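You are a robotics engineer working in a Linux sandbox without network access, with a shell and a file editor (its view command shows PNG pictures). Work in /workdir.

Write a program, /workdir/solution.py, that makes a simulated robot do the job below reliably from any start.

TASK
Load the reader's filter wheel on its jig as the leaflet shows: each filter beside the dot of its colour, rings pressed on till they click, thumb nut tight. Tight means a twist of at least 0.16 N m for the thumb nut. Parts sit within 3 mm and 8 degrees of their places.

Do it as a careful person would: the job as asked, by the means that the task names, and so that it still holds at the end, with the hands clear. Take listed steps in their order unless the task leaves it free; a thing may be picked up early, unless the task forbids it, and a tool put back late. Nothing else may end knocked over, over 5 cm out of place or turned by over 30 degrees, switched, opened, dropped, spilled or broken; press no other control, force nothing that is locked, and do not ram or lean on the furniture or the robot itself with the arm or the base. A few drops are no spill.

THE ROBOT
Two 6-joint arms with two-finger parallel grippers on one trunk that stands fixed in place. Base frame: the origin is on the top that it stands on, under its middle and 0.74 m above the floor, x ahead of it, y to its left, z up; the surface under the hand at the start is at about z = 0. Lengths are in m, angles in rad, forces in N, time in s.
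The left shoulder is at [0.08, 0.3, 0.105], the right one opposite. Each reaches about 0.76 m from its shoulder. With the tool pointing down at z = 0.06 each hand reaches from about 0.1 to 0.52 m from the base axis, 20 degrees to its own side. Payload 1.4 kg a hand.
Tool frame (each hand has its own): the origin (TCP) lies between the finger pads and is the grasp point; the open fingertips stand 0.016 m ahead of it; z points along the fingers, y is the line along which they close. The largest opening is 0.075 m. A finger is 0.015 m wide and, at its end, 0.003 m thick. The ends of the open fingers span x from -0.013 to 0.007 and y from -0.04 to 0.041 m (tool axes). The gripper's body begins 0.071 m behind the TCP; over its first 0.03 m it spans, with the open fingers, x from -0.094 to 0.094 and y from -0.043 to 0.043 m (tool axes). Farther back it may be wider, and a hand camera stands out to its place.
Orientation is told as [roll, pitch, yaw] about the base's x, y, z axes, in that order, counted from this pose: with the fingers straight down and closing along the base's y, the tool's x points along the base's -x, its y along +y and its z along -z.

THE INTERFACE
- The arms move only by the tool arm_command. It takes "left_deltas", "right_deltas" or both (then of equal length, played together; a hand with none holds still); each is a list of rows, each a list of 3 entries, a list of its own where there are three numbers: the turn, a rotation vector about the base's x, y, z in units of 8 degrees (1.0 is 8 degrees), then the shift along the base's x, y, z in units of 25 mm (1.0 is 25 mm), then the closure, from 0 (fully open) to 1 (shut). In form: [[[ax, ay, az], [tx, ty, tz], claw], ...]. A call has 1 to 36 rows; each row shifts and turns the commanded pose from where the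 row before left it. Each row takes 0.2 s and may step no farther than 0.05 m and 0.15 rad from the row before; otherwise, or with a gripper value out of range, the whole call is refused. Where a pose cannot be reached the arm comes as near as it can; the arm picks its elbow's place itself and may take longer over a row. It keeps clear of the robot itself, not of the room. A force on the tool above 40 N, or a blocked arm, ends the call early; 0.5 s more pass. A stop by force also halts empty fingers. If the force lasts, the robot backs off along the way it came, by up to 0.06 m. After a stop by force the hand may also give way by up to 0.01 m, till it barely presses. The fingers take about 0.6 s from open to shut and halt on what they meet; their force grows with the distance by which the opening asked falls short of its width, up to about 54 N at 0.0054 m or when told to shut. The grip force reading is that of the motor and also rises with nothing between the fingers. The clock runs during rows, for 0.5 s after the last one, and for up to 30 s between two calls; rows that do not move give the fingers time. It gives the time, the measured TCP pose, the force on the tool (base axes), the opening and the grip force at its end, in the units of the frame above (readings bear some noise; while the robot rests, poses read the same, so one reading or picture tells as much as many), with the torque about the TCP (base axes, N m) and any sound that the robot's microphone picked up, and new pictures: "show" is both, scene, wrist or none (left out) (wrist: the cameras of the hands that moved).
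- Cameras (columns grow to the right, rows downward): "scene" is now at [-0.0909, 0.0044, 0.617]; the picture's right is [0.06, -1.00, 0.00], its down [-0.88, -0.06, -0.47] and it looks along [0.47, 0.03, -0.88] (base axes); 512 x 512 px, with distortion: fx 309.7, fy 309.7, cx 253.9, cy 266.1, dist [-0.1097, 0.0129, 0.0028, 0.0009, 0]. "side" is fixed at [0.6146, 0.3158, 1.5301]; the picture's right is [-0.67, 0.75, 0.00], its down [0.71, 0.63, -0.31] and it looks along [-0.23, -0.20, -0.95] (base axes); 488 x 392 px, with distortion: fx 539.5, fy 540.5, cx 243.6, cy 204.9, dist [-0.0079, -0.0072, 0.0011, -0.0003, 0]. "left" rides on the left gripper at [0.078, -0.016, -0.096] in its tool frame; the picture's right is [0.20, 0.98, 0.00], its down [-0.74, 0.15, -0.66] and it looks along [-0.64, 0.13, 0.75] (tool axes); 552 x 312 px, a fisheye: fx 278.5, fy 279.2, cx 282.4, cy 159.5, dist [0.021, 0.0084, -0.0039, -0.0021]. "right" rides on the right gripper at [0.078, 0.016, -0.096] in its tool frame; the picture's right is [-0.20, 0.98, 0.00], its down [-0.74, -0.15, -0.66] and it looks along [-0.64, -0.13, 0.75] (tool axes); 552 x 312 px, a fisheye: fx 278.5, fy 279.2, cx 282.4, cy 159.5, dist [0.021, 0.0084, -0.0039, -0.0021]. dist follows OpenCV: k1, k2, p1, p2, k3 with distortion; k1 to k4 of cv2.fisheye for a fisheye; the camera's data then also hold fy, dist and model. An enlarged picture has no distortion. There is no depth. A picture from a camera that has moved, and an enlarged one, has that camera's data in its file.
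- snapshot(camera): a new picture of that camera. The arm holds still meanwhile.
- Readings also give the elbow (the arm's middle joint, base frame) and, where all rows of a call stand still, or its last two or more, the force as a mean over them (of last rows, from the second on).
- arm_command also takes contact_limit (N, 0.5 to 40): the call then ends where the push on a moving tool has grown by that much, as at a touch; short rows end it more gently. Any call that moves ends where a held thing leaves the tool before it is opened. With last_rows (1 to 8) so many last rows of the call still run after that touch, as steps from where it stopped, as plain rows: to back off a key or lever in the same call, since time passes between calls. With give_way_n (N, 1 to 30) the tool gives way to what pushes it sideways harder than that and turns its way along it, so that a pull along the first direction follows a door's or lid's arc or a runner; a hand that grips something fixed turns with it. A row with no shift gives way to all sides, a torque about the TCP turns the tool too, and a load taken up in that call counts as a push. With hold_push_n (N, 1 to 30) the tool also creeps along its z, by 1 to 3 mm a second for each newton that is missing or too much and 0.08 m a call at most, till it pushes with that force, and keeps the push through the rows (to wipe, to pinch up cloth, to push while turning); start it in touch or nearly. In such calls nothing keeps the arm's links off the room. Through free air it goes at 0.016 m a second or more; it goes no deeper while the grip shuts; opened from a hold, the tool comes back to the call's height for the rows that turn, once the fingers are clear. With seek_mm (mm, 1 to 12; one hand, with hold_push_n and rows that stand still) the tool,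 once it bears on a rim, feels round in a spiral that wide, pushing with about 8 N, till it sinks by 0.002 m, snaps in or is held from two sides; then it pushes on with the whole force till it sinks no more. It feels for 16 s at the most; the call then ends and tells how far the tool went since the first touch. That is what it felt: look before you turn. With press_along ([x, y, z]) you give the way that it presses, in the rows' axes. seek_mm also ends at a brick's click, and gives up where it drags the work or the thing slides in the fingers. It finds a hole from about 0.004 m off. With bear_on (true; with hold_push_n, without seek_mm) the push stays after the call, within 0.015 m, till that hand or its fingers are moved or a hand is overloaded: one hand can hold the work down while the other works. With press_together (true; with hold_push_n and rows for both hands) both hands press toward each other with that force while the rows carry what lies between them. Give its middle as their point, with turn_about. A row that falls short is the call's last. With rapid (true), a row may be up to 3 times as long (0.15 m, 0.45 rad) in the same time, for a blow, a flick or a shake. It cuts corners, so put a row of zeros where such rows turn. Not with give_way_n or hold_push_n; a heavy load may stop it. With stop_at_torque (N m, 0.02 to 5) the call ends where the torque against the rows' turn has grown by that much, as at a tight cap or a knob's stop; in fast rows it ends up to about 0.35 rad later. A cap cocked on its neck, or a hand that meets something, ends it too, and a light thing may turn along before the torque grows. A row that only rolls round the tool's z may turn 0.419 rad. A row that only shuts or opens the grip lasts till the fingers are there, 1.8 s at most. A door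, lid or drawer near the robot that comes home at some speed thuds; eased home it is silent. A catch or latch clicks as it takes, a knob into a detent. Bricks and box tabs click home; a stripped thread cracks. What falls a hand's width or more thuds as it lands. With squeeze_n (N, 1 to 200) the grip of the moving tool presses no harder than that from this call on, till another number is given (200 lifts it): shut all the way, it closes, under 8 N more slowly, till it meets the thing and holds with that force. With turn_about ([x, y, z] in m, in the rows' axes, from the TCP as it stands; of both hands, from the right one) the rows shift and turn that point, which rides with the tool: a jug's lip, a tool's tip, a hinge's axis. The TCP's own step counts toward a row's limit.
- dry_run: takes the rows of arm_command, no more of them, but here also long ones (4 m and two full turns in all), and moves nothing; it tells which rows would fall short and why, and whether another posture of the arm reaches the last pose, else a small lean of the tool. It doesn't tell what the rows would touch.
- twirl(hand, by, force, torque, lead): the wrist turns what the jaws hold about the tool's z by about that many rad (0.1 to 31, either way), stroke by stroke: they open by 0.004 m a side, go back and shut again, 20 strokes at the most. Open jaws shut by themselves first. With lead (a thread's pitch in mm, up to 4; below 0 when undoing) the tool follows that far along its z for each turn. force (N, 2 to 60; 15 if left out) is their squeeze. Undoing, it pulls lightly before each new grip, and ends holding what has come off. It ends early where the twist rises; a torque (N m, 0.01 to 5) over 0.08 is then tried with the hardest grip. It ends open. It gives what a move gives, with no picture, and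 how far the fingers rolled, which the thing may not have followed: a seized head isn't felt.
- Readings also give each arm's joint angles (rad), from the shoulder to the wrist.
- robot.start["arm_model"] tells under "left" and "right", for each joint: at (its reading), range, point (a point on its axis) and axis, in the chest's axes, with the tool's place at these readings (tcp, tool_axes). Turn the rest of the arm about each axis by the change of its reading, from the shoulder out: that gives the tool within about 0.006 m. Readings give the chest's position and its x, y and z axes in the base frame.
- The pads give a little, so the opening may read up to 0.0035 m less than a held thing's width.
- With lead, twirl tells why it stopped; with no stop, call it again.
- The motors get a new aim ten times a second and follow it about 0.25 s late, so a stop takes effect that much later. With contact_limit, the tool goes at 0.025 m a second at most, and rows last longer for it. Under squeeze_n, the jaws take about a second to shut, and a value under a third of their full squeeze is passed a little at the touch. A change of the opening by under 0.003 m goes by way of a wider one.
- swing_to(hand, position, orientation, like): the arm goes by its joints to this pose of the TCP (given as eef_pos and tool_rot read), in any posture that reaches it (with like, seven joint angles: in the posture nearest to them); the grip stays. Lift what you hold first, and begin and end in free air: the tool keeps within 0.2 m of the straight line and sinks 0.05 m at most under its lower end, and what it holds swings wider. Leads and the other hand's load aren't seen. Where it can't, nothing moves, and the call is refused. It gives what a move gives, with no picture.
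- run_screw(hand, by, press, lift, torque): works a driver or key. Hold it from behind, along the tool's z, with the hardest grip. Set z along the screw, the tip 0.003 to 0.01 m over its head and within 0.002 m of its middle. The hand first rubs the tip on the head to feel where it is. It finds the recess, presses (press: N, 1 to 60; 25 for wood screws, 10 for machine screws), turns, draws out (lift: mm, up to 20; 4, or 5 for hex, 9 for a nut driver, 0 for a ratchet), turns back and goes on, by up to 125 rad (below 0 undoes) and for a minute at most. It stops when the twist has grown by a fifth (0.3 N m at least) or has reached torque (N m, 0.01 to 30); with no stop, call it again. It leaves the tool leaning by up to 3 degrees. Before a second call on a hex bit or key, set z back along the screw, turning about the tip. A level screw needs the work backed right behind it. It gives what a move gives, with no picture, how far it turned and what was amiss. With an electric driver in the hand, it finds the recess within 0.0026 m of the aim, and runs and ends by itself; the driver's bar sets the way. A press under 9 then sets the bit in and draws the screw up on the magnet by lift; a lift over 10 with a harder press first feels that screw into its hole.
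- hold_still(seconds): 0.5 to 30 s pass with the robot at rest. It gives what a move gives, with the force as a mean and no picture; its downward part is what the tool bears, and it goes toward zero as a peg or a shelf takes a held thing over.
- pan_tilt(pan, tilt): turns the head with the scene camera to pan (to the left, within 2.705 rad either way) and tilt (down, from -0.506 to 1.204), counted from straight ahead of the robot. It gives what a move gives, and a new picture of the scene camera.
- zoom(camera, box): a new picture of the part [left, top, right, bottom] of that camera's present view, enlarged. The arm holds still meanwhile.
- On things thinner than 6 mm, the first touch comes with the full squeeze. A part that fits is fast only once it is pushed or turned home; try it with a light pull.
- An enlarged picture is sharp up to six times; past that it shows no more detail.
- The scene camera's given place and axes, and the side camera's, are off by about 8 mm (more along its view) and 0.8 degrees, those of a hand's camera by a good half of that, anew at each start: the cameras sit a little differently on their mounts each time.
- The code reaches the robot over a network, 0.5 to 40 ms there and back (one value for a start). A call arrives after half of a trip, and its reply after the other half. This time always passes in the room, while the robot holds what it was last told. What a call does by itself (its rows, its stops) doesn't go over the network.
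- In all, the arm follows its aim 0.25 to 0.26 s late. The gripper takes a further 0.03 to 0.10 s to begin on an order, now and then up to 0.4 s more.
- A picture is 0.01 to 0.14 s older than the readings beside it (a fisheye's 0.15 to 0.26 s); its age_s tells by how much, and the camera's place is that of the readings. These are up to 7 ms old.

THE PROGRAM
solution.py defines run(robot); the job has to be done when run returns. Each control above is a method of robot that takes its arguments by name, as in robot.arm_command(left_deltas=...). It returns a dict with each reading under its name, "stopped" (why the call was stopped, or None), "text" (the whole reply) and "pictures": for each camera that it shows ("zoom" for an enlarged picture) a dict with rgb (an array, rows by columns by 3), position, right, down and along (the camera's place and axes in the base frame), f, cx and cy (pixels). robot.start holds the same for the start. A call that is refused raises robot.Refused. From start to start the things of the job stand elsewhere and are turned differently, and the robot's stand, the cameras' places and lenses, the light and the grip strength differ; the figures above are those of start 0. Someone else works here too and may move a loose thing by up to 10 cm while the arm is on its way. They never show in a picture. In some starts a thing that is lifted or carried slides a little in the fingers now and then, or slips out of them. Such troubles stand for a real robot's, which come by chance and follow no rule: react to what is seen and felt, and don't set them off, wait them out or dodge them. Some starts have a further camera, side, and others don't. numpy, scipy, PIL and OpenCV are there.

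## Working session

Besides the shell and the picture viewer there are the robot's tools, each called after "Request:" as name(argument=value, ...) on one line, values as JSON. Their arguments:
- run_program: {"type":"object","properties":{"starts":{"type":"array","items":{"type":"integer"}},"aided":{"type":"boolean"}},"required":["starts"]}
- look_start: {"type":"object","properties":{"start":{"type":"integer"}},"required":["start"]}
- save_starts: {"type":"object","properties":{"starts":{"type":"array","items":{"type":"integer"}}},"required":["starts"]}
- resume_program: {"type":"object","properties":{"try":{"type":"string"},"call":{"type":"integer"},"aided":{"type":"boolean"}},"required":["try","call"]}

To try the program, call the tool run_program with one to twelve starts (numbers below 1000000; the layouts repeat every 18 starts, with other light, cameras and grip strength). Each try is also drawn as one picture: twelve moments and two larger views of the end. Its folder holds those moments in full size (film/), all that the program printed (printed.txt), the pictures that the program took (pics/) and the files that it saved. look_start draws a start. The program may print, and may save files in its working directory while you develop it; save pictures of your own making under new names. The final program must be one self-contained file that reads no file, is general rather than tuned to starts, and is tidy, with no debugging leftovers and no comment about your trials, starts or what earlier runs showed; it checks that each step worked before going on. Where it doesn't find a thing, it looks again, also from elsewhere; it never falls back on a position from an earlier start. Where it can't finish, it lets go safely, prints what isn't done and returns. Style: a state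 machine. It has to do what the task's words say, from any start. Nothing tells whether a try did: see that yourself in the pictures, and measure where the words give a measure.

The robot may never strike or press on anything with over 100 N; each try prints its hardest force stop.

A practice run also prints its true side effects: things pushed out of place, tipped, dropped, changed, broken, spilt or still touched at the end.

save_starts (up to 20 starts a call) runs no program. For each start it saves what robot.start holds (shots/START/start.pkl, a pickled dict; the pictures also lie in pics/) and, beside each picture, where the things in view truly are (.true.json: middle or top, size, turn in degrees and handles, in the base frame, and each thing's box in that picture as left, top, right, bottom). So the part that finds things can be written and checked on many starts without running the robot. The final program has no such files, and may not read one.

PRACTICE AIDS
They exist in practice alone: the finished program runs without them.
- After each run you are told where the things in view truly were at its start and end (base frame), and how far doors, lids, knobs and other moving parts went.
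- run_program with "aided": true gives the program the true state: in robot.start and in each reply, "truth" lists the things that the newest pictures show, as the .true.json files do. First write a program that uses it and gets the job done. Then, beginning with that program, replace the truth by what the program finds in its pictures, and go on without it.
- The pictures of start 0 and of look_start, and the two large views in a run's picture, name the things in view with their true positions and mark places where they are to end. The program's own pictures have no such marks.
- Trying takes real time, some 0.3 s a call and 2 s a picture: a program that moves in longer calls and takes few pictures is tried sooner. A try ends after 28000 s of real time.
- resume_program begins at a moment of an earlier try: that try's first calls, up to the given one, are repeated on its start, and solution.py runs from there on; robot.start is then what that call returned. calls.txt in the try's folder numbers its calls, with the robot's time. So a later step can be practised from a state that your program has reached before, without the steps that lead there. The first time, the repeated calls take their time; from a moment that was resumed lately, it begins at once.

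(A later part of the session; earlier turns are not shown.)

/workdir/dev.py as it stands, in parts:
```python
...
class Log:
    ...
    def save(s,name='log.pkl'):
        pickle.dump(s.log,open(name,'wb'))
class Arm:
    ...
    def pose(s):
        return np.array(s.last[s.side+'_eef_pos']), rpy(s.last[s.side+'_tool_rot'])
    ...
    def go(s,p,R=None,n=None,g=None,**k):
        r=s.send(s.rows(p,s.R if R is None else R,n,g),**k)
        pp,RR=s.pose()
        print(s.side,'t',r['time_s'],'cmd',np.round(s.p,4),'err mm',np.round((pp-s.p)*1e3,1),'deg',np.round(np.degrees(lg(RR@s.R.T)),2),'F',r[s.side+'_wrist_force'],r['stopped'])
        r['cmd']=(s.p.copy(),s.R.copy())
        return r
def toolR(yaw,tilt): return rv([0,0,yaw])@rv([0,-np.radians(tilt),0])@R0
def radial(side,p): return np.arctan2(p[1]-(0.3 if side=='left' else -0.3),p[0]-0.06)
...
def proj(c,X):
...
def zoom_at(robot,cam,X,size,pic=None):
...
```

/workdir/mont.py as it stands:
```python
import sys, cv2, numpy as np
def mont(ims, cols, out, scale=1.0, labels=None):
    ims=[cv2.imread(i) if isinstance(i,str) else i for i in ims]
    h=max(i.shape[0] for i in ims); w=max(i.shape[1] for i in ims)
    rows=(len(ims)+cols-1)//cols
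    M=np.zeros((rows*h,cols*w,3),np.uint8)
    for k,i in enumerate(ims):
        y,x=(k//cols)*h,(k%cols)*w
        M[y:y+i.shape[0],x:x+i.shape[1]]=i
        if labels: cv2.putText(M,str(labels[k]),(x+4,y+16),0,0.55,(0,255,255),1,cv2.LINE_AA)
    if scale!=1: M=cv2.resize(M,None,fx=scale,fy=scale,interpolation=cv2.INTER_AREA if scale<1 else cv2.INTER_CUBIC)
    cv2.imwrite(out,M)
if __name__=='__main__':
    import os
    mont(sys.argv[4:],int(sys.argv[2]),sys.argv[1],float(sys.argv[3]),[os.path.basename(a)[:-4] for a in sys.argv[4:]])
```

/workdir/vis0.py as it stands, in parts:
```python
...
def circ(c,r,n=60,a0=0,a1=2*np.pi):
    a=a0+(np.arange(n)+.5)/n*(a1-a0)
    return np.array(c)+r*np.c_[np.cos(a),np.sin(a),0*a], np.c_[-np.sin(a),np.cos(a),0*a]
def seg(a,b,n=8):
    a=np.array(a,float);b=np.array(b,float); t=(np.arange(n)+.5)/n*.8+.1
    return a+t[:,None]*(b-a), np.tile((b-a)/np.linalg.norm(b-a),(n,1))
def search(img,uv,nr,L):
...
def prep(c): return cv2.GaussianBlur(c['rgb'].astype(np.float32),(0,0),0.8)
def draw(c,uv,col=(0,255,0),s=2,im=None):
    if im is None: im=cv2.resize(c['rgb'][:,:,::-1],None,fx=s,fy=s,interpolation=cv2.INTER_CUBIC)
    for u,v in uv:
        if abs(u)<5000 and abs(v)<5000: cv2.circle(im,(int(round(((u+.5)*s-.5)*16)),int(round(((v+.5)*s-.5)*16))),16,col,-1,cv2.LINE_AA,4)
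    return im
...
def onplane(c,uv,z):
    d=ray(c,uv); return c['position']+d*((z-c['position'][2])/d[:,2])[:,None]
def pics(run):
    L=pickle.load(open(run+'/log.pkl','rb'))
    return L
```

View /workdir/tmp/a.png

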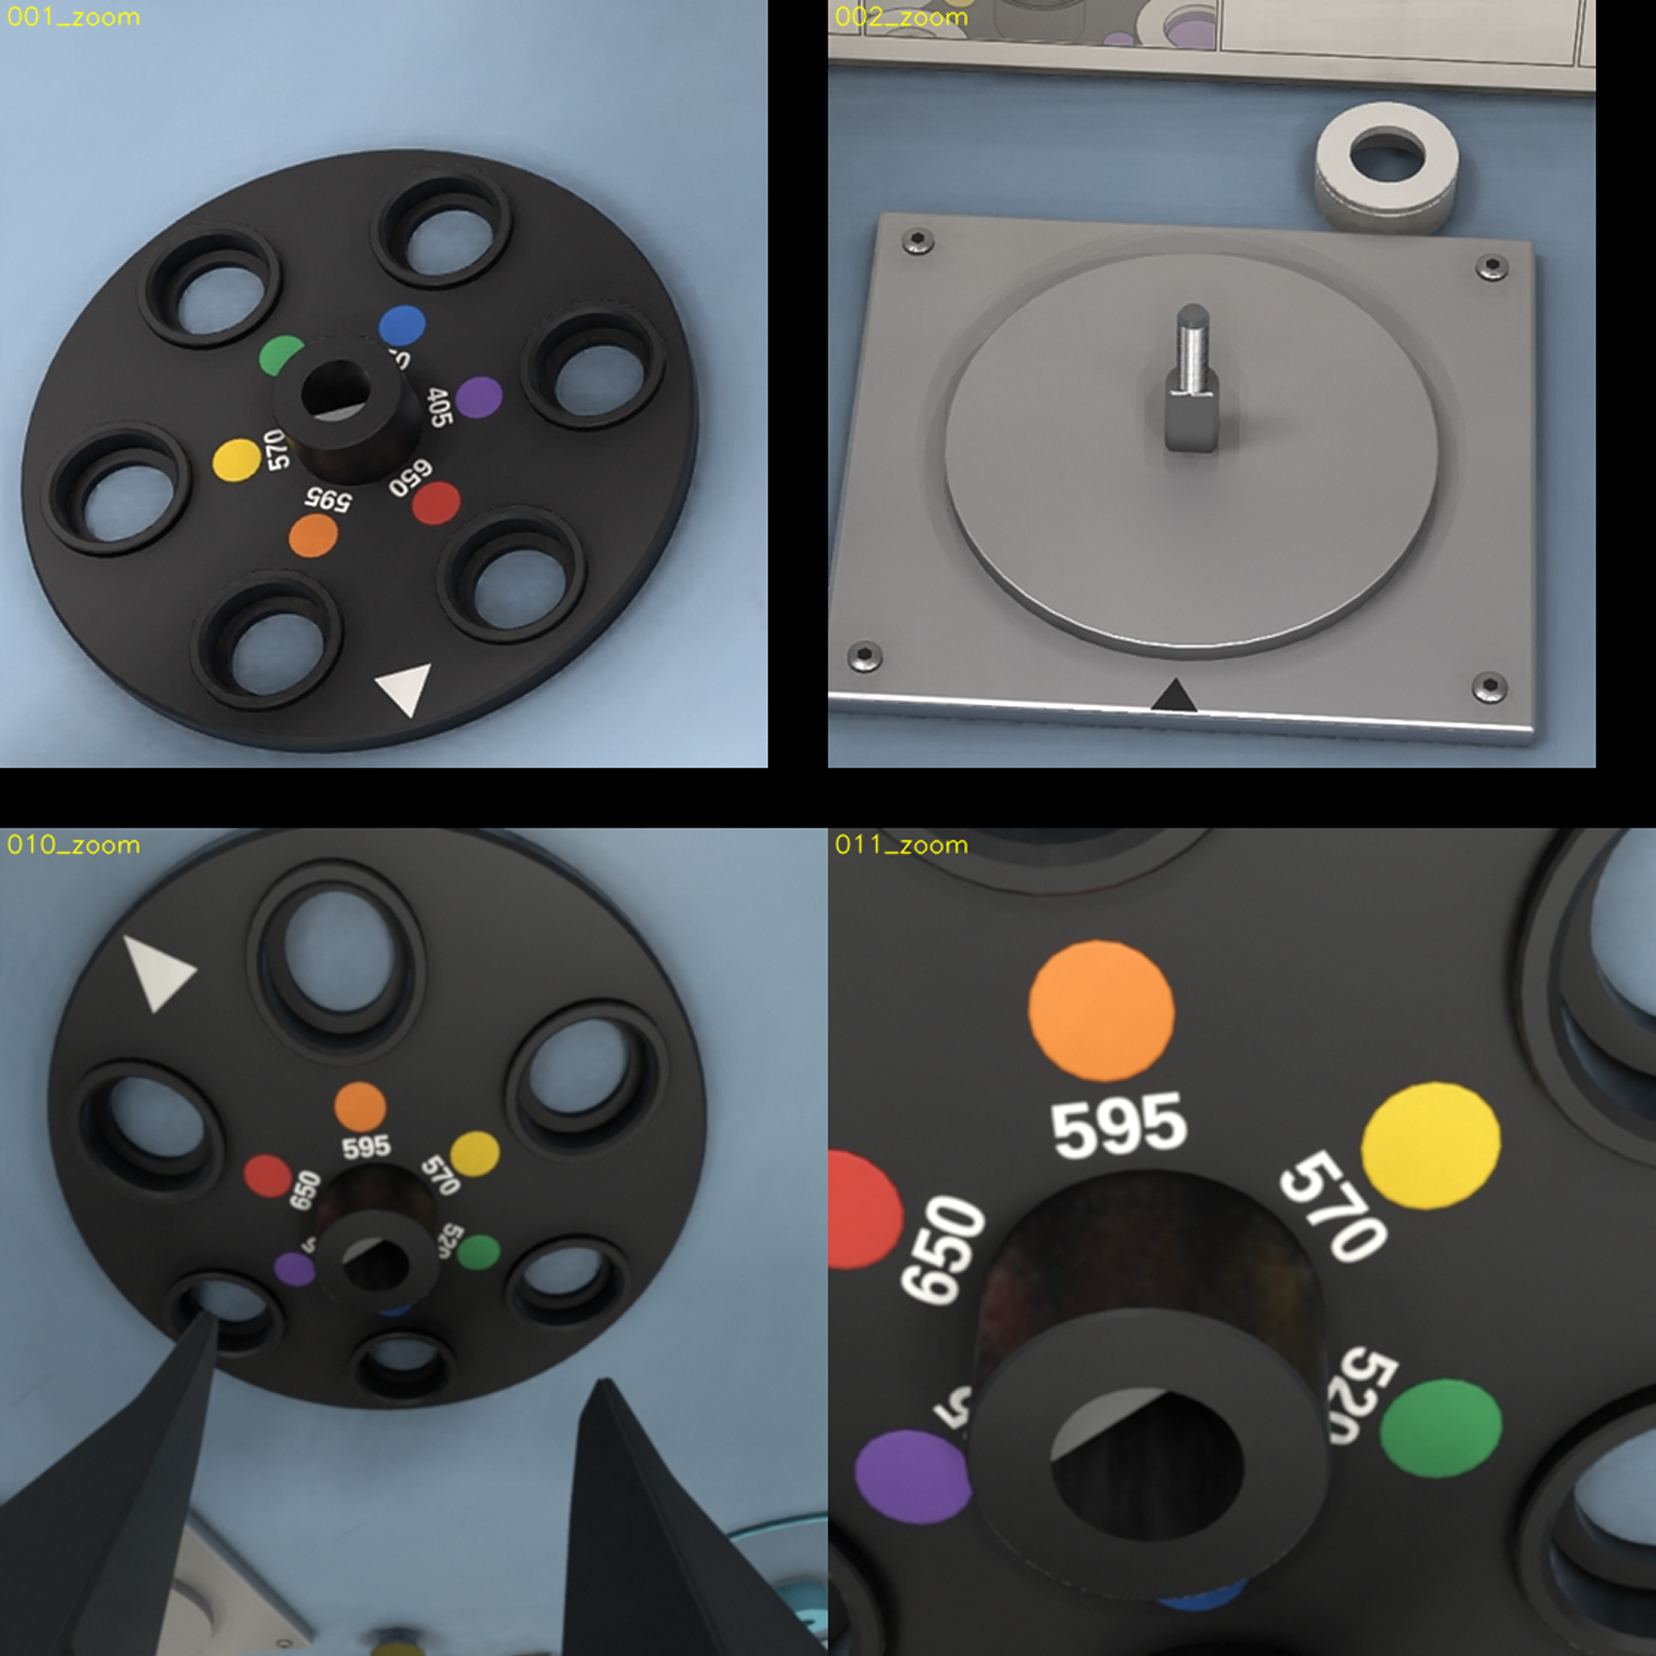

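```bash
cd /workdir; cat >> vis0.py <<'EOF'
import json
def load(path):
    c=json.load(open(path+'.json')); c={k:(np.array(v) if isinstance(v,list) else v) for k,v in c.items()}
    c['rgb']=cv2.imread(path+'.png')[:,:,::-1].copy(); return c
def hidden(P,C,solids,eps=2e-4):
    D=C-P; out=np.zeros(len(P),bool)
    for x,y,ri,ro,z0,z1 in solids:
        ta=(z0+eps-P[:,2])/D[:,2]; tb=(z1-eps-P[:,2])/D[:,2]
        lo=np.maximum(np.minimum(ta,tb),0); hi=np.minimum(np.maximum(ta,tb),1)
        Q=P[:,:2]-[x,y]; d=D[:,:2]
        tm=np.clip(-(Q*d).sum(1)/(d*d).sum(1),lo,hi)
        f=lambda t:np.linalg.norm(Q+t[:,None]*d,axis=1)
        out|=(hi>lo)&(f(tm)<ro-eps)&(np.maximum(f(lo),f(hi))>(ri+eps if ri>0 else -1))
    return out
def moved(c,x,pivot=None):
    """camera turned by x[:3] about pivot and shifted x[3:]"""
    R=rv(x[:3]); d=dict(c); pv=c['position'] if pivot is None else pivot
    for k in ('right','down','along'): d[k]=R@c[k]
    d['position']=pv+R@(c['position']-pv)+x[3:]
    return d
def bundle(par,free,scene,ranges=(8,5,3,2,2),priors=None,verbose=True):
    """scene(par)-> list of (cam,P,T,vis)"""
    keys=list(free); sz=[np.size(par[k]) for k in keys]
    def un(x):
        p=dict(par); i=0
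        for k,n in zip(keys,sz):
            p[k]=x[i:i+n]*1e-3 if n>1 else x[i]*1e-3; i+=n
        return p
    x=np.concatenate([np.atleast_1d(par[k]) for k in keys]).astype(float)*1e3
    cache={}
    for L in ranges:
        S=scene(un(x),True); M=[]
        for c,P,T,vis in S:
            if id(c['rgb']) not in cache: cache[id(c['rgb'])]=prep(c)
            uv=proj(c,P); t=proj(c,P+1e-5*T)-uv; t/=np.linalg.norm(t,axis=1)[:,None]; n=np.c_[-t[:,1],t[:,0]]
            d,g,ok=search(cache[id(c['rgb'])],uv,n,L); ok&=vis
            M.append((ok,(uv+d[:,None]*n)[ok],n[ok],np.sqrt(np.minimum(g[ok]/10,1))))
        def res(x):
            p=un(x)
            r=[((proj(c,P[m[0]])-m[1])*m[2]).sum(1)*m[3] for (c,P,T,_),m in zip(scene(p,False),M)]
            if priors: r.append(priors(p))
            return np.concatenate(r)
        s=least_squares(res,x,loss='cauchy',f_scale=max(0.3,L/5),diff_step=None,max_nfev=15); x=s.x
        if verbose: print(L,len(s.fun),'med',np.round(np.median(np.abs(s.fun)),3))
    return un(x)
def build(circles,segs,solids,R,t,c,dovis):
    PT=[circ(*a) for a in circles]+[seg(*a) for a in segs]
    P=np.vstack([a[0] for a in PT]); T=np.vstack([a[1] for a in PT])
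    vis=~hidden(P,R.T@(c['position']-t),solids) if dovis else None
    return c,P@R.T+t,T@R.T,vis
def show(S,out,cols=3,s=2,scale=1):
    from mont import mont
    ims={}
    for c,P,T,vis in S:
        ims[id(c['rgb'])]=draw(c,proj(c,P[vis]),s=s,im=ims.get(id(c['rgb'])))
    mont(list(ims.values()),cols,out,scale)
EOF
cat > g1.py <<'EOF'
from vis0 import *
T=json.load(open('shots/0/pics/000_scene.true.json'))['things']
Z=[load(f'runs/002_start0/pics/00{i}_zoom') for i in (8,9,6)]
S=[]
for c in Z:
    P=np.array([t['centre'][:2]+[t['foot_top_z'][1]] for t in T]); S.append((c,P,P,np.ones(len(P),bool)))
show(S,'tmp/a.png',3,1)
EOF
python3 g1.py
```

```text
(no output)
```

View /workdir/tmp/a.png

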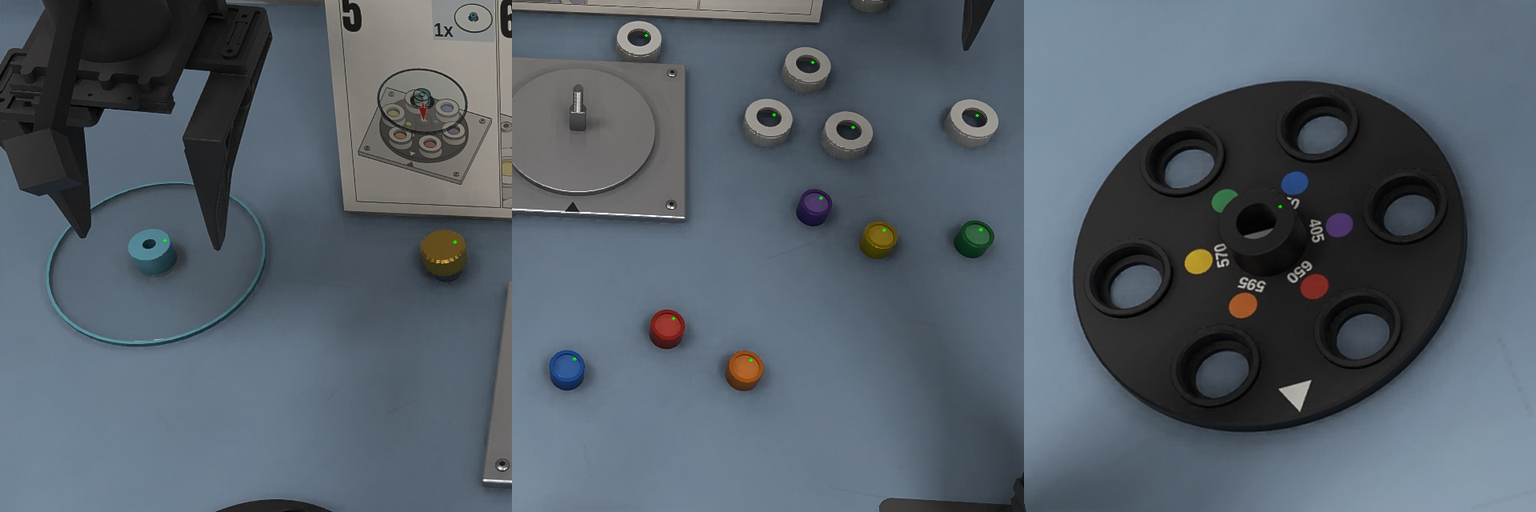

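```bash
cd /workdir; python3 - <<'EOF'
s=open('dev.py').read()
s=s.replace("""        pp,RR=s.pose()
        print(""","""        pp,RR=s.pose()
        short=[v for k,v in r.items() if 'out of reach' in k]
        if short: print('SHORT',short)
        if short or r['stopped']: s.p,s.R=pp,RR
        print(""")
s+='''
def nomcam(side,p,R):
    sg=1 if side=='left' else -1
    A=np.array([[0.2*sg,0.98,0],[-0.74,0.15*sg,-0.66],[-0.64,0.13*sg,0.75]])
    U,_,V=np.linalg.svd(A); A=U@V@R.T
    return dict(position=p+R@[0.078,-0.016*sg,-0.096],right=A[0],down=A[1],along=A[2],f=278.5,fy=279.2,cx=282.4,cy=159.5,dist=[0.021,0.0084,-0.0039,-0.0021],model='fisheye',rgb=np.zeros((312,552,3)))
def hzoom(a,X,size):
    return zoom_at(a.r,a.side,X,size,nomcam(a.side,*a.pose()))
'''
open('dev.py','w').write(s)
EOF
cat > solution.py <<'EOF'
import sys, os
sys.path.insert(0,'/workdir')
from dev import *
def run(robot):
    robot=Log(robot)
    L=Arm(robot,'left'); Rr=Arm(robot,'right')
    sc=robot.start['pictures']['scene']
    w=np.array([0.215,0.226,0.013]); j=np.array([0.395,0.02,0.02])
    def view(a,X,d,z,dyaw,t,size):
        yaw=radial(a.side,X)+np.radians(dyaw)
        a.go([X[0]-d*np.cos(yaw),X[1]-d*np.sin(yaw),z],toolR(yaw,t))
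        robot.hold_still(seconds=0.5)
        hzoom(a,X,size)
    for d,z,dy,t in ((0,.09,0,0),(0,.05,0,0),(0,.09,45,0),(0,.07,90,0),(0,.07,45,0),(0,.07,0,0),(0,.07,-45,0),(0,.07,-90,0),(0,.07,-45,0),(0,.07,0,0),(-.03,.07,0,10),(0,.07,0,-8)):
        view(L,w,d,z,dy,t,0.16)
    L.go([0.27,0.17,0.11],toolR(-0.5,10))
    for d,z,dy,t in ((0.05,.11,0,15),(0.05,.09,0,15),(0.0,.09,0,15),(0,.09,0,25),(0,.09,0,15),(0,.09,45,15),(0,.085,100,0),(0,.09,45,15),(0,.09,0,15),(0,.09,-45,15),(0,.085,-100,0),(0,.09,-45,15),(0.05,.11,0,15)):
        view(L,j,d,z,dy,t,0.2)
    L.go([0.3,0.3,0.12],toolR(0,5))
    for X in ([0.209,-0.055,0.009],[0.406,-0.138,0.008]):
        for z,t in ((0.06,0),(0.045,10),(0.04,22)):
            view(Rr,X,0,z,0,t,0.065)
        Rr.go([X[0],X[1],0.09])
    for d,z,dy,t in ((0.07,.11,0,15),(0.05,.09,0,15),(0.0,.09,0,20),(0,.09,0,25),(0,.09,0,20),(0,.09,35,20),(0,.09,0,20),(0,.09,-35,20),(0.05,.11,0,15)):
        view(Rr,j,d,z,dy,t,0.2)
    for X,t in (([0.479,0.153,0.012],15),([0.475,0.35,0.009],15)):
        for d,z,tt,sz in ((0,.09,t,.17),(0,.05,t,.07),(0.03,.05,t+12,.06),(0,.09,t,.06)):
            view(L,X,d,z,0,tt,sz)
    robot.save()
EOF
```

```text
(no output)
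```

Request:
run_program(starts=[0,18])

```text
start 0: the program ran to its end; ended at 134 s after 148 calls; force stops 0; side effects: none; picture: runs/005_start0/film.png
truly, at the start (base frame, m): filter wheel middle [0.215, 0.226, 0.013], turned -70.0 degrees; purple filter middle [0.323, -0.171, 0.009], turned -94.0 degrees; blue filter middle [0.172, 0.016, 0.009], turned -176.0 degrees; green filter middle [0.301, -0.293, 0.009], turned -134.0 degrees; yellow filter middle [0.296, -0.218, 0.009], turned -156.0 degrees; orange filter middle [0.179, -0.111, 0.009], turned -31.0 degrees; red filter middle [0.209, -0.055, 0.009], turned -135.0 degrees; dust cover middle [0.475, 0.35, 0.009], turned 66.0 degrees; retaining ring middle [0.406, -0.138, 0.008], turned -6.0 degrees; retaining ring middle [0.397, -0.203, 0.008], turned -101.0 degrees; retaining ring middle [0.416, -0.308, 0.008], turned -70.0 degrees; retaining ring middle [0.488, -0.029, 0.008], turned 19.0 degrees; retaining ring middle [0.466, -0.174, 0.008], turned -5.0 degrees; retaining ring middle [0.564, -0.239, 0.008], turned -28.0 degrees; thumb nut middle [0.479, 0.153, 0.012], turned -127.0 degrees; red sample tube middle [0.268, -0.431, 0.065], turned -90.0 degrees
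truly, at the end (base frame, m): filter wheel middle [0.215, 0.226, 0.013], turned -70.0 degrees; purple filter middle [0.323, -0.171, 0.009], turned -94.0 degrees; blue filter middle [0.172, 0.016, 0.009], turned -176.0 degrees; green filter middle [0.301, -0.293, 0.009], turned -134.0 degrees; yellow filter middle [0.296, -0.218, 0.009], turned -156.0 degrees; orange filter middle [0.179, -0.111, 0.009], turned -31.0 degrees; red filter middle [0.209, -0.055, 0.009], turned -135.0 degrees; dust cover middle [0.475, 0.35, 0.009], turned 66.0 degrees; retaining ring middle [0.406, -0.138, 0.008], turned -6.0 degrees; retaining ring middle [0.397, -0.203, 0.008], turned -101.0 degrees; retaining ring middle [0.416, -0.308, 0.008], turned -70.0 degrees; retaining ring middle [0.488, -0.029, 0.008], turned 19.0 degrees; retaining ring middle [0.466, -0.174, 0.008], turned -5.0 degrees; retaining ring middle [0.564, -0.239, 0.008], turned -28.0 degrees; thumb nut middle [0.479, 0.153, 0.012], turned -127.0 degrees; wheel leaflet middle [0.621, 0.02, 0.133], turned -90.0 degrees
imes; it has an f, cx and cy of its own (552, 552, 3) 371.6 295.2 370.3 [ 0.872  0.002 -0.489] [ 0.873  0.003 -0.488]
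right t 114.0 cmd [ 0.3588 -0.0145  0.11  ] err mm [ 0.9  0.7 -1.3] deg [-0.07  0.07 -0.2 ] F [2.6, 3.5, 1.7] None
zoom right [162, 0, 415, 222] 1.81 times; it has an f, cx and cy of its own (552, 552, 3) 504.5 260.3 388.8 [ 0.684  0.464 -0.563] [ 0.682  0.467 -0.563]
left t 117.7 cmd [0.479 0.153 0.09 ] err mm [ 0.7 -0.5 -0.5] deg [-0.02 -0.06  0.14] F [-6.0, 2.1, -1.6] None
zoom left [158, 0, 420, 183] 1.74 times; it has an f, cx and cy of its own (552, 552, 3) 484.4 259.5 422.7 [ 0.815 -0.144 -0.561] [ 0.816 -0.145 -0.56 ]
left t 119.8 cmd [0.479 0.153 0.05 ] err mm [-0.1 -1.   0.4] deg [ 0.03  0.1  -0.09] F [-2.7, 0.9, 0.6] None
zoom left [223, 29, 353, 159] 3.88 times; it has an f, cx and cy of its own (552, 552, 3) 1079.4 251.3 553.8 [ 0.813 -0.144 -0.564] [ 0.813 -0.148 -0.563]
left t 121.8 cmd [0.4507 0.1629 0.05  ] err mm [ 0.6 -0.6  0.3] deg [ 0.18 -0.11  0.13] F [4.7, -1.8, 0.0] None
zoom left [230, 63, 329, 162] 5.31 times; it has an f, cx and cy of its own (552, 552, 3) 1478.1 292.4 537.6 [ 0.908 -0.175 -0.381] [ 0.909 -0.176 -0.378]
left t 123.8 cmd [0.479 0.153 0.09 ] err mm [ 0.5 -1.2  0. ] deg [-0.18 -0.19  0.11] F [-5.1, 1.2, -1.5] None
zoom left [244, 5, 337, 97] 5.04 times; it has an f, cx and cy of its own (552, 552, 3) 1402.4 229.2 870.6 [ 0.816 -0.145 -0.56 ] [ 0.817 -0.147 -0.558]
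left t 127.1 cmd [0.475 0.35  0.09 ] err mm [ 1.6 -0.5  1.2] deg [ 0.13 -0.17 -0.08] F [1.5, -0.3, 0.3] None
zoom left [161, 0, 419, 175] 1.77 times; it has an f, cx and cy of its own (552, 552, 3) 492.9 256.8 432.8 [ 0.796  0.23  -0.56 ] [ 0.798  0.228 -0.558]
left t 129.1 cmd [0.475 0.35  0.05 ] err mm [ 0.6 -0.5  1.1] deg [ 0.13 -0.17 -0.08] F [0.2, 0.6, 0.9] None
zoom left [223, 25, 351, 152] 3.92 times; it has an f, cx and cy of its own (552, 552, 3) 1093.1 255.3 580.6 [ 0.796  0.23  -0.56 ] [ 0.798  0.228 -0.558]
left t 131.2 cmd [0.4452 0.3464 0.05  ] err mm [ 0.6 -0.4 -0.1] deg [-0.02  0.18 -0.05] F [4.0, 0.2, -0.2] None
zoom left [231, 60, 329, 159] 5.31 times; it has an f, cx and cy of its own (552, 552, 3) 1478.1 289.4 554.5 [ 0.891  0.241 -0.384] [ 0.893  0.239 -0.382]
left t 133.2 cmd [0.475 0.35  0.09 ] err mm [ 0.3 -0.9  0.4] deg [ 0.02 -0.13  0.06] F [-4.6, -0.8, -0.6] None
zoom left [245, 4, 335, 94] 5.13 times; it has an f, cx and cy of its own (552, 552, 3) 1429.0 231.3 893.0 [ 0.796  0.231 -0.56 ] [ 0.797  0.229 -0.559]

start 18: the program ran to its end; ended at 134 s after 148 calls; force stops 0; side effects: none; picture: runs/005_start18/film.png
truly, at the start (base frame, m): filter wheel middle [0.215, 0.226, 0.013], turned -70.0 degrees; purple filter middle [0.323, -0.171, 0.009], turned -94.0 degrees; blue filter middle [0.172, 0.016, 0.009], turned -176.0 degrees; green filter middle [0.301, -0.293, 0.009], turned -134.0 degrees; yellow filter middle [0.296, -0.218, 0.009], turned -156.0 degrees; orange filter middle [0.179, -0.111, 0.009], turned -31.0 degrees; red filter middle [0.209, -0.055, 0.009], turned -135.0 degrees; dust cover middle [0.475, 0.35, 0.009], turned 66.0 degrees; retaining ring middle [0.406, -0.138, 0.008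], turned -6.0 degrees; retaining ring middle [0.397, -0.203, 0.008], turned -101.0 degrees; retaining ring middle [0.416, -0.308, 0.008], turned -70.0 degrees; retaining ring middle [0.488, -0.029, 0.008], turned 19.0 degrees; retaining ring middle [0.466, -0.174, 0.008], turned -5.0 degrees; retaining ring middle [0.564, -0.239, 0.008], turned -28.0 degrees; thumb nut middle [0.479, 0.153, 0.012], turned -127.0 degrees; red sample tube middle [0.268, -0.431, 0.065], turned -90.0 degrees
truly, at the end (base frame, m): filter wheel middle [0.215, 0.226, 0.013], turned -70.0 degrees; purple filter middle [0.323, -0.171, 0.009], turned -94.0 degrees; blue filter middle [0.172, 0.016, 0.009], turned -176.0 degrees; green filter middle [0.301, -0.293, 0.009], turned -134.0 degrees; yellow filter middle [0.296, -0.218, 0.009], turned -156.0 degrees; orange filter middle [0.179, -0.111, 0.009], turned -31.0 degrees; red filter middle [0.209, -0.055, 0.009], turned -135.0 degrees; dust cover middle [0.475, 0.35, 0.009], turned 66.0 degrees; retaining ring middle [0.406, -0.138, 0.008], turned -6.0 degrees; retaining ring middle [0.397, -0.203, 0.008], turned -101.0 degrees; retaining ring middle [0.416, -0.308, 0.008], turned -70.0 degrees; retaining ring middle [0.488, -0.029, 0.008], turned 19.0 degrees; retaining ring middle [0.466, -0.174, 0.008], turned -5.0 degrees; retaining ring middle [0.564, -0.239, 0.008], turned -28.0 degrees; thumb nut middle [0.479, 0.153, 0.012], turned -127.0 degrees; wheel leaflet middle [0.621, 0.02, 0.133], turned -90.0 degrees
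 214] 1.33 times; it has an f, cx and cy of its own (552, 552, 3) 371.6 297.4 371.3 [ 0.873 -0.001 -0.487] [ 0.874  0.004 -0.486]
right t 113.9 cmd [ 0.3588 -0.0145  0.11  ] err mm [ 1.2  0.8 -0.4] deg [ 0.25 -0.1  -0.29] F [0.5, 2.7, -0.2] None
zoom right [162, 0, 414, 220] 1.82 times; it has an f, cx and cy of its own (552, 552, 3) 507.0 261.6 391.3 [ 0.686  0.464 -0.56 ] [ 0.685  0.469 -0.558]
left t 117.6 cmd [0.479 0.153 0.09 ] err mm [ 1.3 -0.5 -0.4] deg [-0.06 -0.17  0.54] F [-6.0, 3.0, -1.6] None
zoom left [158, 0, 420, 182] 1.74 times; it has an f, cx and cy of its own (552, 552, 3) 484.4 259.5 423.6 [ 0.818 -0.141 -0.558] [ 0.818 -0.14  -0.559]
left t 119.6 cmd [0.479 0.153 0.05 ] err mm [1.  0.2 0.6] deg [-0.02 -0.06  0.43] F [-0.8, 1.5, 1.5] None
zoom left [220, 27, 350, 157] 3.87 times; it has an f, cx and cy of its own (552, 552, 3) 1078.5 264.2 561.7 [ 0.816 -0.141 -0.561] [ 0.816 -0.141 -0.56 ]
left t 121.6 cmd [0.4507 0.1629 0.05  ] err mm [ 0.5 -0.2  0.2] deg [0.16 0.14 0.08] F [5.1, -1.1, 1.0] None
zoom left [229, 63, 329, 163] 5.26 times; it has an f, cx and cy of its own (552, 552, 3) 1463.7 294.9 532.3 [ 0.908 -0.176 -0.38 ] [ 0.907 -0.177 -0.382]
left t 123.7 cmd [0.479 0.153 0.09 ] err mm [ 0.  -1.4  0.8] deg [ 0.04 -0.21 -0.06] F [-4.5, 1.7, -1.0] None
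zoom left [245, 5, 336, 97] 5.04 times; it has an f, cx and cy of its own (552, 552, 3) 1404.0 229.1 870.9 [ 0.817 -0.146 -0.558] [ 0.817 -0.147 -0.558]
left t 126.9 cmd [0.475 0.35  0.09 ] err mm [ 0.1 -0.9  0. ] deg [ 0.13 -0.11  0.09] F [2.4, -0.2, 0.3] None
zoom left [161, 0, 418, 178] 1.78 times; it has an f, cx and cy of its own (552, 552, 3) 495.3 258.1 430.5 [ 0.795  0.23  -0.561] [ 0.796  0.23  -0.559]
left t 128.9 cmd [0.475 0.35  0.05 ] err mm [ 0.1 -0.9  1.2] deg [0.11 0.   0.09] F [0.1, 0.3, 1.1] None
zoom left [224, 26, 351, 153] 3.94 times; it has an f, cx and cy of its own (552, 552, 3) 1098.1 252.9 577.4 [ 0.795  0.23  -0.562] [ 0.795  0.23  -0.561]
left t 131.0 cmd [0.4452 0.3464 0.05  ] err mm [ 0.7 -0.6  0.2] deg [-0.01  0.07  0.06] F [3.0, 1.2, 0.5] None
zoom left [232, 60, 330, 158] 5.35 times; it has an f, cx and cy of its own (552, 552, 3) 1490.9 284.0 559.6 [ 0.893  0.241 -0.381] [ 0.893  0.241 -0.38 ]
left t 133.1 cmd [0.475 0.35  0.09 ] err mm [0.7 0.1 0.8] deg [ 0.04 -0.3   0.23] F [-6.0, -0.8, -1.5] None
zoom left [244, 2, 334, 93] 5.05 times; it has an f, cx and cy of its own (552, 552, 3) 1407.3 237.8 892.9 [ 0.796  0.232 -0.559] [ 0.798  0.232 -0.557]
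```

```bash
cd /workdir; grep -c SHORT runs/005_start0/printed.txt; grep -B1 -A1 SHORT runs/005_start0/printed.txt | cut -c1-200; cat > g2.py <<'EOF'
from vis0 import *
from mont import mont
L=pics('runs/005_start0')
Z=[r['pictures']['zoom'] for n,k,r in L if n=='zoom']
print(len(Z))
idx=list(range(25,31))+list(range(40,48))
mont([Z[i]['rgb'][:,:,::-1] for i in idx[:12]],4,'tmp/a.png',0.7,idx)
EOF
python3 g2.py
```

```text
0
48
```

View /workdir/tmp/a.png

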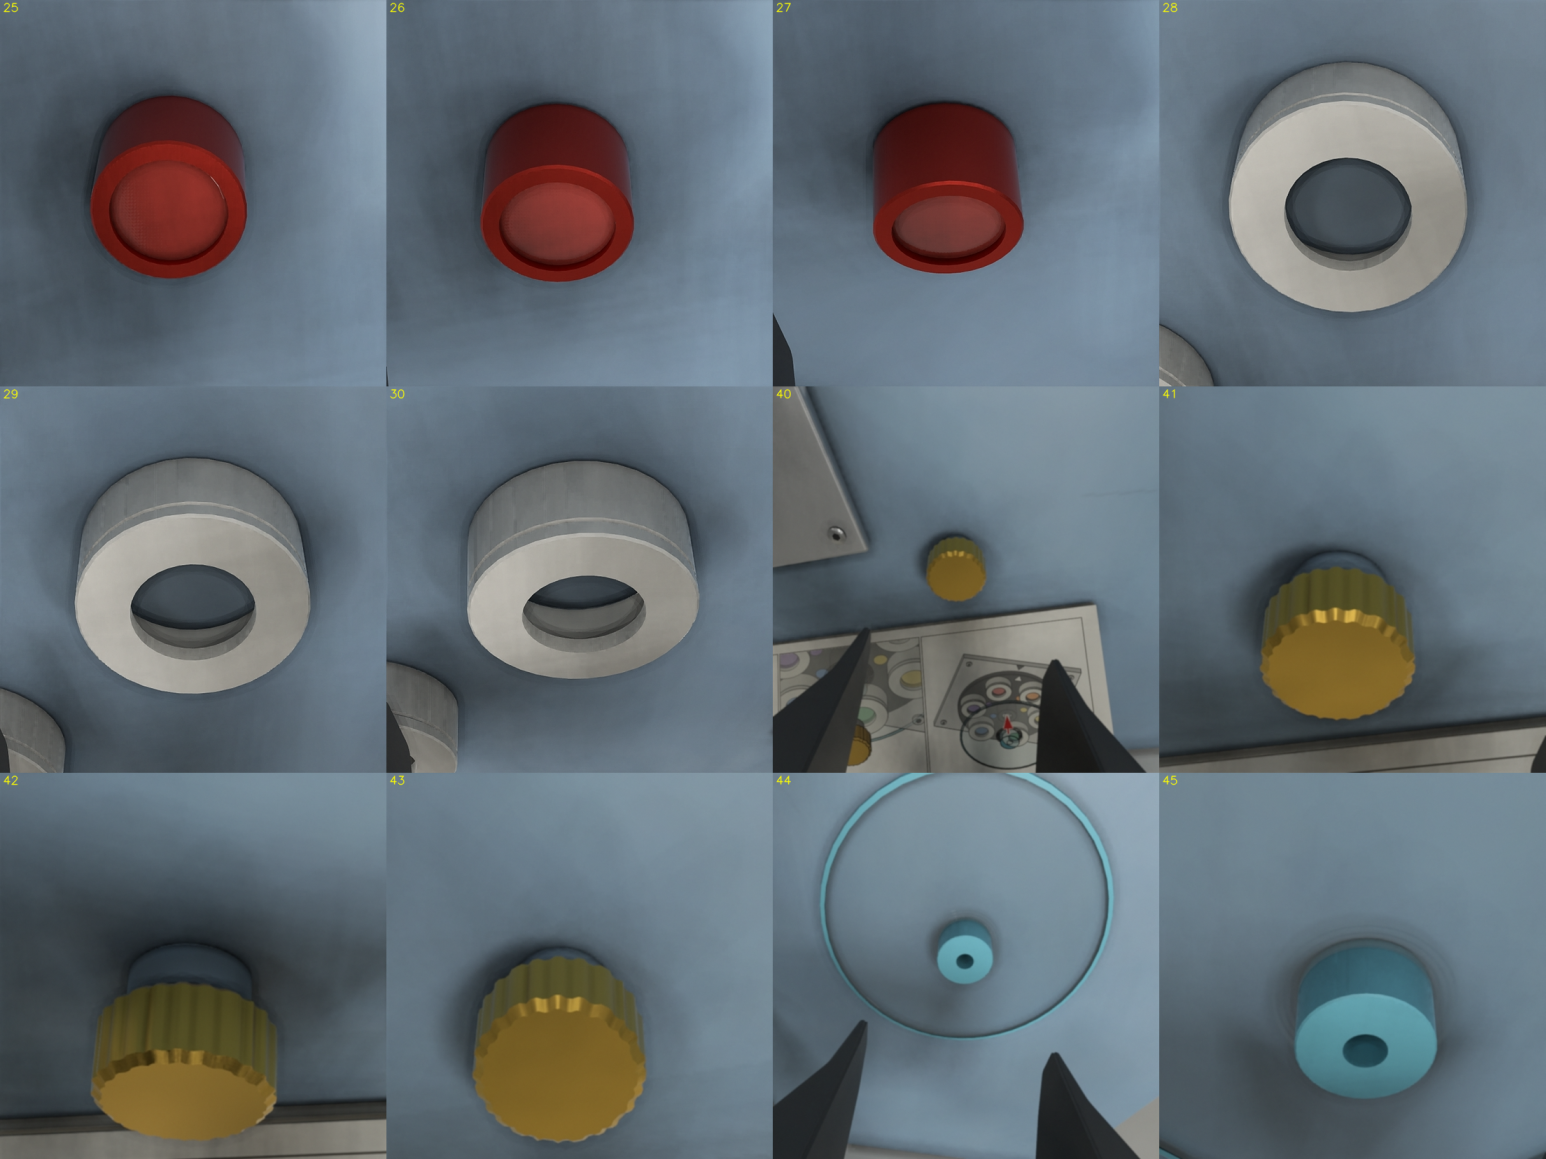

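```bash
cd /workdir; cat > g3.py <<'EOF'
from vis0 import *
T=json.load(open('shots/0/pics/000_scene.true.json'))['things']
c9=load('runs/002_start0/pics/009_zoom'); c8=load('runs/002_start0/pics/008_zoom'); c6=load('runs/002_start0/pics/006_zoom')
L=pics('runs/005_start0'); Z=[r['pictures']['zoom'] for n,k,r in L if n=='zoom']
I=np.eye(3)
def ringm(p): return [((0,0,p['rh']),p['rR'],48),((0,0,p['rh']),p['rr'],32),((0,0,0),p['rRb'],48)],[],[(0,0,p['rr'],p['rR'],0,p['rh'])]
def film(p): return [((0,0,p['fh']),p['fR'],48),((0,0,p['fh']),p['fr'],32),((0,0,0),p['fR'],48)],[],[(0,0,0,p['fR'],0,p['fh'])]
def covm(p): return [((0,0,p['ch']),p['cR'],48),((0,0,p['ch']),p['cr'],24),((0,0,p['cb']),p['cR'],48)],[],[(0,0,0,p['cR'],0,p['ch'])]
def nutm(p): return [((0,0,p['nh']),p['nR'],48),((0,0,p['nb']),p['nR'],48),((0,0,0),p['nc'],48)],[],[(0,0,0,p['nR'],p['nb'],p['nh']),(0,0,0,p['nc'],0,p['nb'])]
par=dict(rh=.015,rR=.019,rRb=.019,rr=.01,fh=.017,fR=.012,fr=.009,ch=.017,cR=.013,cr=.0042,cb=.002,nh=.0225,nR=.0148,nb=.008,nc=.01,cam=np.array([0,0,0,0,0,0.]))
# initial camera from hand-picked top centres
pts=[(c9,(55,367),'blue filter'),(c9,(155,326),'red filter'),(c9,(233,367),'orange filter'),(c9,(302,203),'purple filter'),(c9,(367,236),'yellow filter'),(c9,(462,235),'green filter'),(c8,(149,244),'dust cover'),(c8,(444,246),'thumb nut'),(c6,(233,218),'filter wheel')]
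tt={t['name']:np.array(t['centre'][:2]+[t['foot_top_z'][1]]) for t in T}
s=least_squares(lambda x:np.concatenate([proj(moved(c,x),tt[n])[0]-uv for c,uv,n in pts]),np.zeros(6)); print(s.x,s.fun.round(1)); par['cam']=s.x
def sc(p,dv):
    S=[]; a=moved(c9,p['cam']); b=moved(c8,p['cam'])
    for i,t in enumerate(T):
        X=np.array(t['centre'][:2]+[0]); 
        if f'o{i}' in p: X=X+np.r_[p[f'o{i}'],0]
        if 'ring' in t['name'] and X[0]<.55: S.append(build(*ringm(p),I,X,a,dv))
        elif t['name'].endswith('filter'): S.append(build(*film(p),I,X,a,dv))
        elif 'cover' in t['name']: S.append(build(*covm(p),I,X,b,dv))
    return S
os_=[f'o{i}' for i in range(1,15)]
for k in os_: par[k]=np.zeros(2)
par=bundle(par,['cam','rR','rRb','rr','fR','fr','cR','cr']+os_,sc,(4,3,2,2),priors=lambda p:np.concatenate([p[k]/3e-4*.3 for k in os_]))
print({k:np.round(v*1e3,2) for k,v in par.items()})
show(sc(par,True),'tmp/a.png',2,2,0.8)
pickle.dump(par['cam'],open('tmp/cam0.pkl','wb'))
def multi(model,X,views,free,top,rngs=(14,9,5,3,2,2)):
    p=dict(par)
    for i,(c,uv) in enumerate(views):
        d=onplane(c,uv,top)[0]; p[f'v{i}']=np.r_[0,0,X[0]-d[0],X[1]-d[1],0]
    def f(p,dv): return [build(*model(p),I,X,moved(c,np.insert(p[f'v{i}'],2,0),X),dv) for i,(c,_) in enumerate(views)]
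    vs=[f'v{i}' for i in range(len(views))]
    p=bundle(p,vs,f,rngs[:3],verbose=False)
    p=bundle(p,vs+free,f,rngs[2:])
    print({k:round(p[k]*1e3,2) for k in free}); 
    for v in vs: print(np.degrees(p[v][:2]).round(2),(p[v][2:]*1e3).round(1))
    return f(p,True)
m=lambda x,y,k:((x-386.4*(k%4))/.7,(y-386.4*(k//4))/.7)
S=multi(film,np.array([.209,-.055,0]),[(Z[25],m(169,210,0)),(Z[26],m(557,223,1)),(Z[27],m(948,226,2))],['fh','fr'],.017)
S+=multi(ringm,np.array([.406,-.138,0]),[(Z[28],m(1348,210,3)),(Z[29],m(193,606,4)),(Z[30],m(584,606,5))],['rh','rr','rRb'],.015)
S+=multi(covm,np.array([.475,.35,0]),[(Z[45],m(1365,1049,11))],['cb','cr'],.017)
S+=multi(nutm,np.array([.479,.153,0]),[(Z[41],m(1337,667,7)),(Z[42],m(184,1097,8)),(Z[43],m(560,1073,9))],['nh','nb','nc'],.024)
show(S,'tmp/b.png',4,1,0.7)
EOF
python3 g3.py
```

```text
[-0.00981944 -0.0058534  -0.00439813  0.00442583  0.00220454 -0.00572121] [-0.2 -1.1 -0.3 -1.  -0.1  0.1  0.8  0.6 -0.7 -0.   0.9  0.8  0.  -0.4
 -1.   0.4  0.4  0.5]
4 1277 med 0.287
3 1300 med 0.191
2 1286 med 0.165
2 1283 med 0.164
{'rh': np.float64(15.0), 'rR': np.float64(19.39), 'rRb': np.float64(19.34), 'rr': np.float64(10.22), 'fh': np.float64(17.0), 'fR': np.float64(12.39), 'fr': np.float64(9.01), 'ch': np.float64(17.0), 'cR': np.float64(13.85), 'cr': np.float64(4.25), 'cb': np.float64(2.0), 'nh': np.float64(22.5), 'nR': np.float64(14.8), 'nb': np.float64(8.0), 'nc': np.float64(10.0), 'cam': array([ 2.9 , 13.86, -1.43, 13.01, -5.23,  5.84]), 'o1': array([-0.04,  0.06]), 'o2': array([-0.14,  1.27]), 'o3': array([-0.21, -0.85]), 'o4': array([-0.45, -1.08]), 'o5': array([-0.01, -0.54]), 'o6': array([0.04, 0.06]), 'o7': array([0.13, 5.05]), 'o8': array([0.75, 0.5 ]), 'o9': array([ 0.2 , -0.06]), 'o10': array([ 0.1 , -0.58]), 'o11': array([-0.06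,  2.04]), 'o12': array([0.02, 0.55]), 'o13': array([0., 0.]), 'o14': array([0., 0.])}
5 313 med 0.426
3 313 med 0.378
2 303 med 0.281
2 309 med 0.279
{'fh': np.float64(16.26), 'fr': np.float64(9.15)}
[ 0.19 -1.14] [ 1.8  8.4 -7.8]
[ 0.67 -1.52] [ 2.   8.9 -6.7]
[ 0.6  -1.23] [ 2.7  9.2 -4.4]
5 309 med 0.358
3 310 med 0.269
2 287 med 0.186
2 288 med 0.178
{'rh': np.float64(14.59), 'rr': np.float64(10.28), 'rRb': np.float64(19.37)}
[ 0.14 -1.66] [ 5.4  2.5 -6.7]
[ 0.03 -1.56] [ 5.3  2.9 -5.1]
[ 0.05 -1.37] [ 5.8  2.4 -2.3]
5 97 med 0.375
3 97 med 0.284
2 95 med 0.21
2 96 med 0.215
{'cb': np.float64(1.35), 'cr': np.float64(4.35)}
[0.96 3.19] [-7.1 -4.  -3.5]
5 242 med 0.607
3 228 med 0.449
2 205 med 0.359
2 201 med 0.374
{'nh': np.float64(22.76), 'nb': np.float64(7.44), 'nc': np.float64(10.38)}
[3.12 2.14] [-6.7  5.  -3. ]
[2.99 3.37] [-8.1  4.  -7.6]
[2.72 2.31] [-8.3  5.7 -3.5]
```

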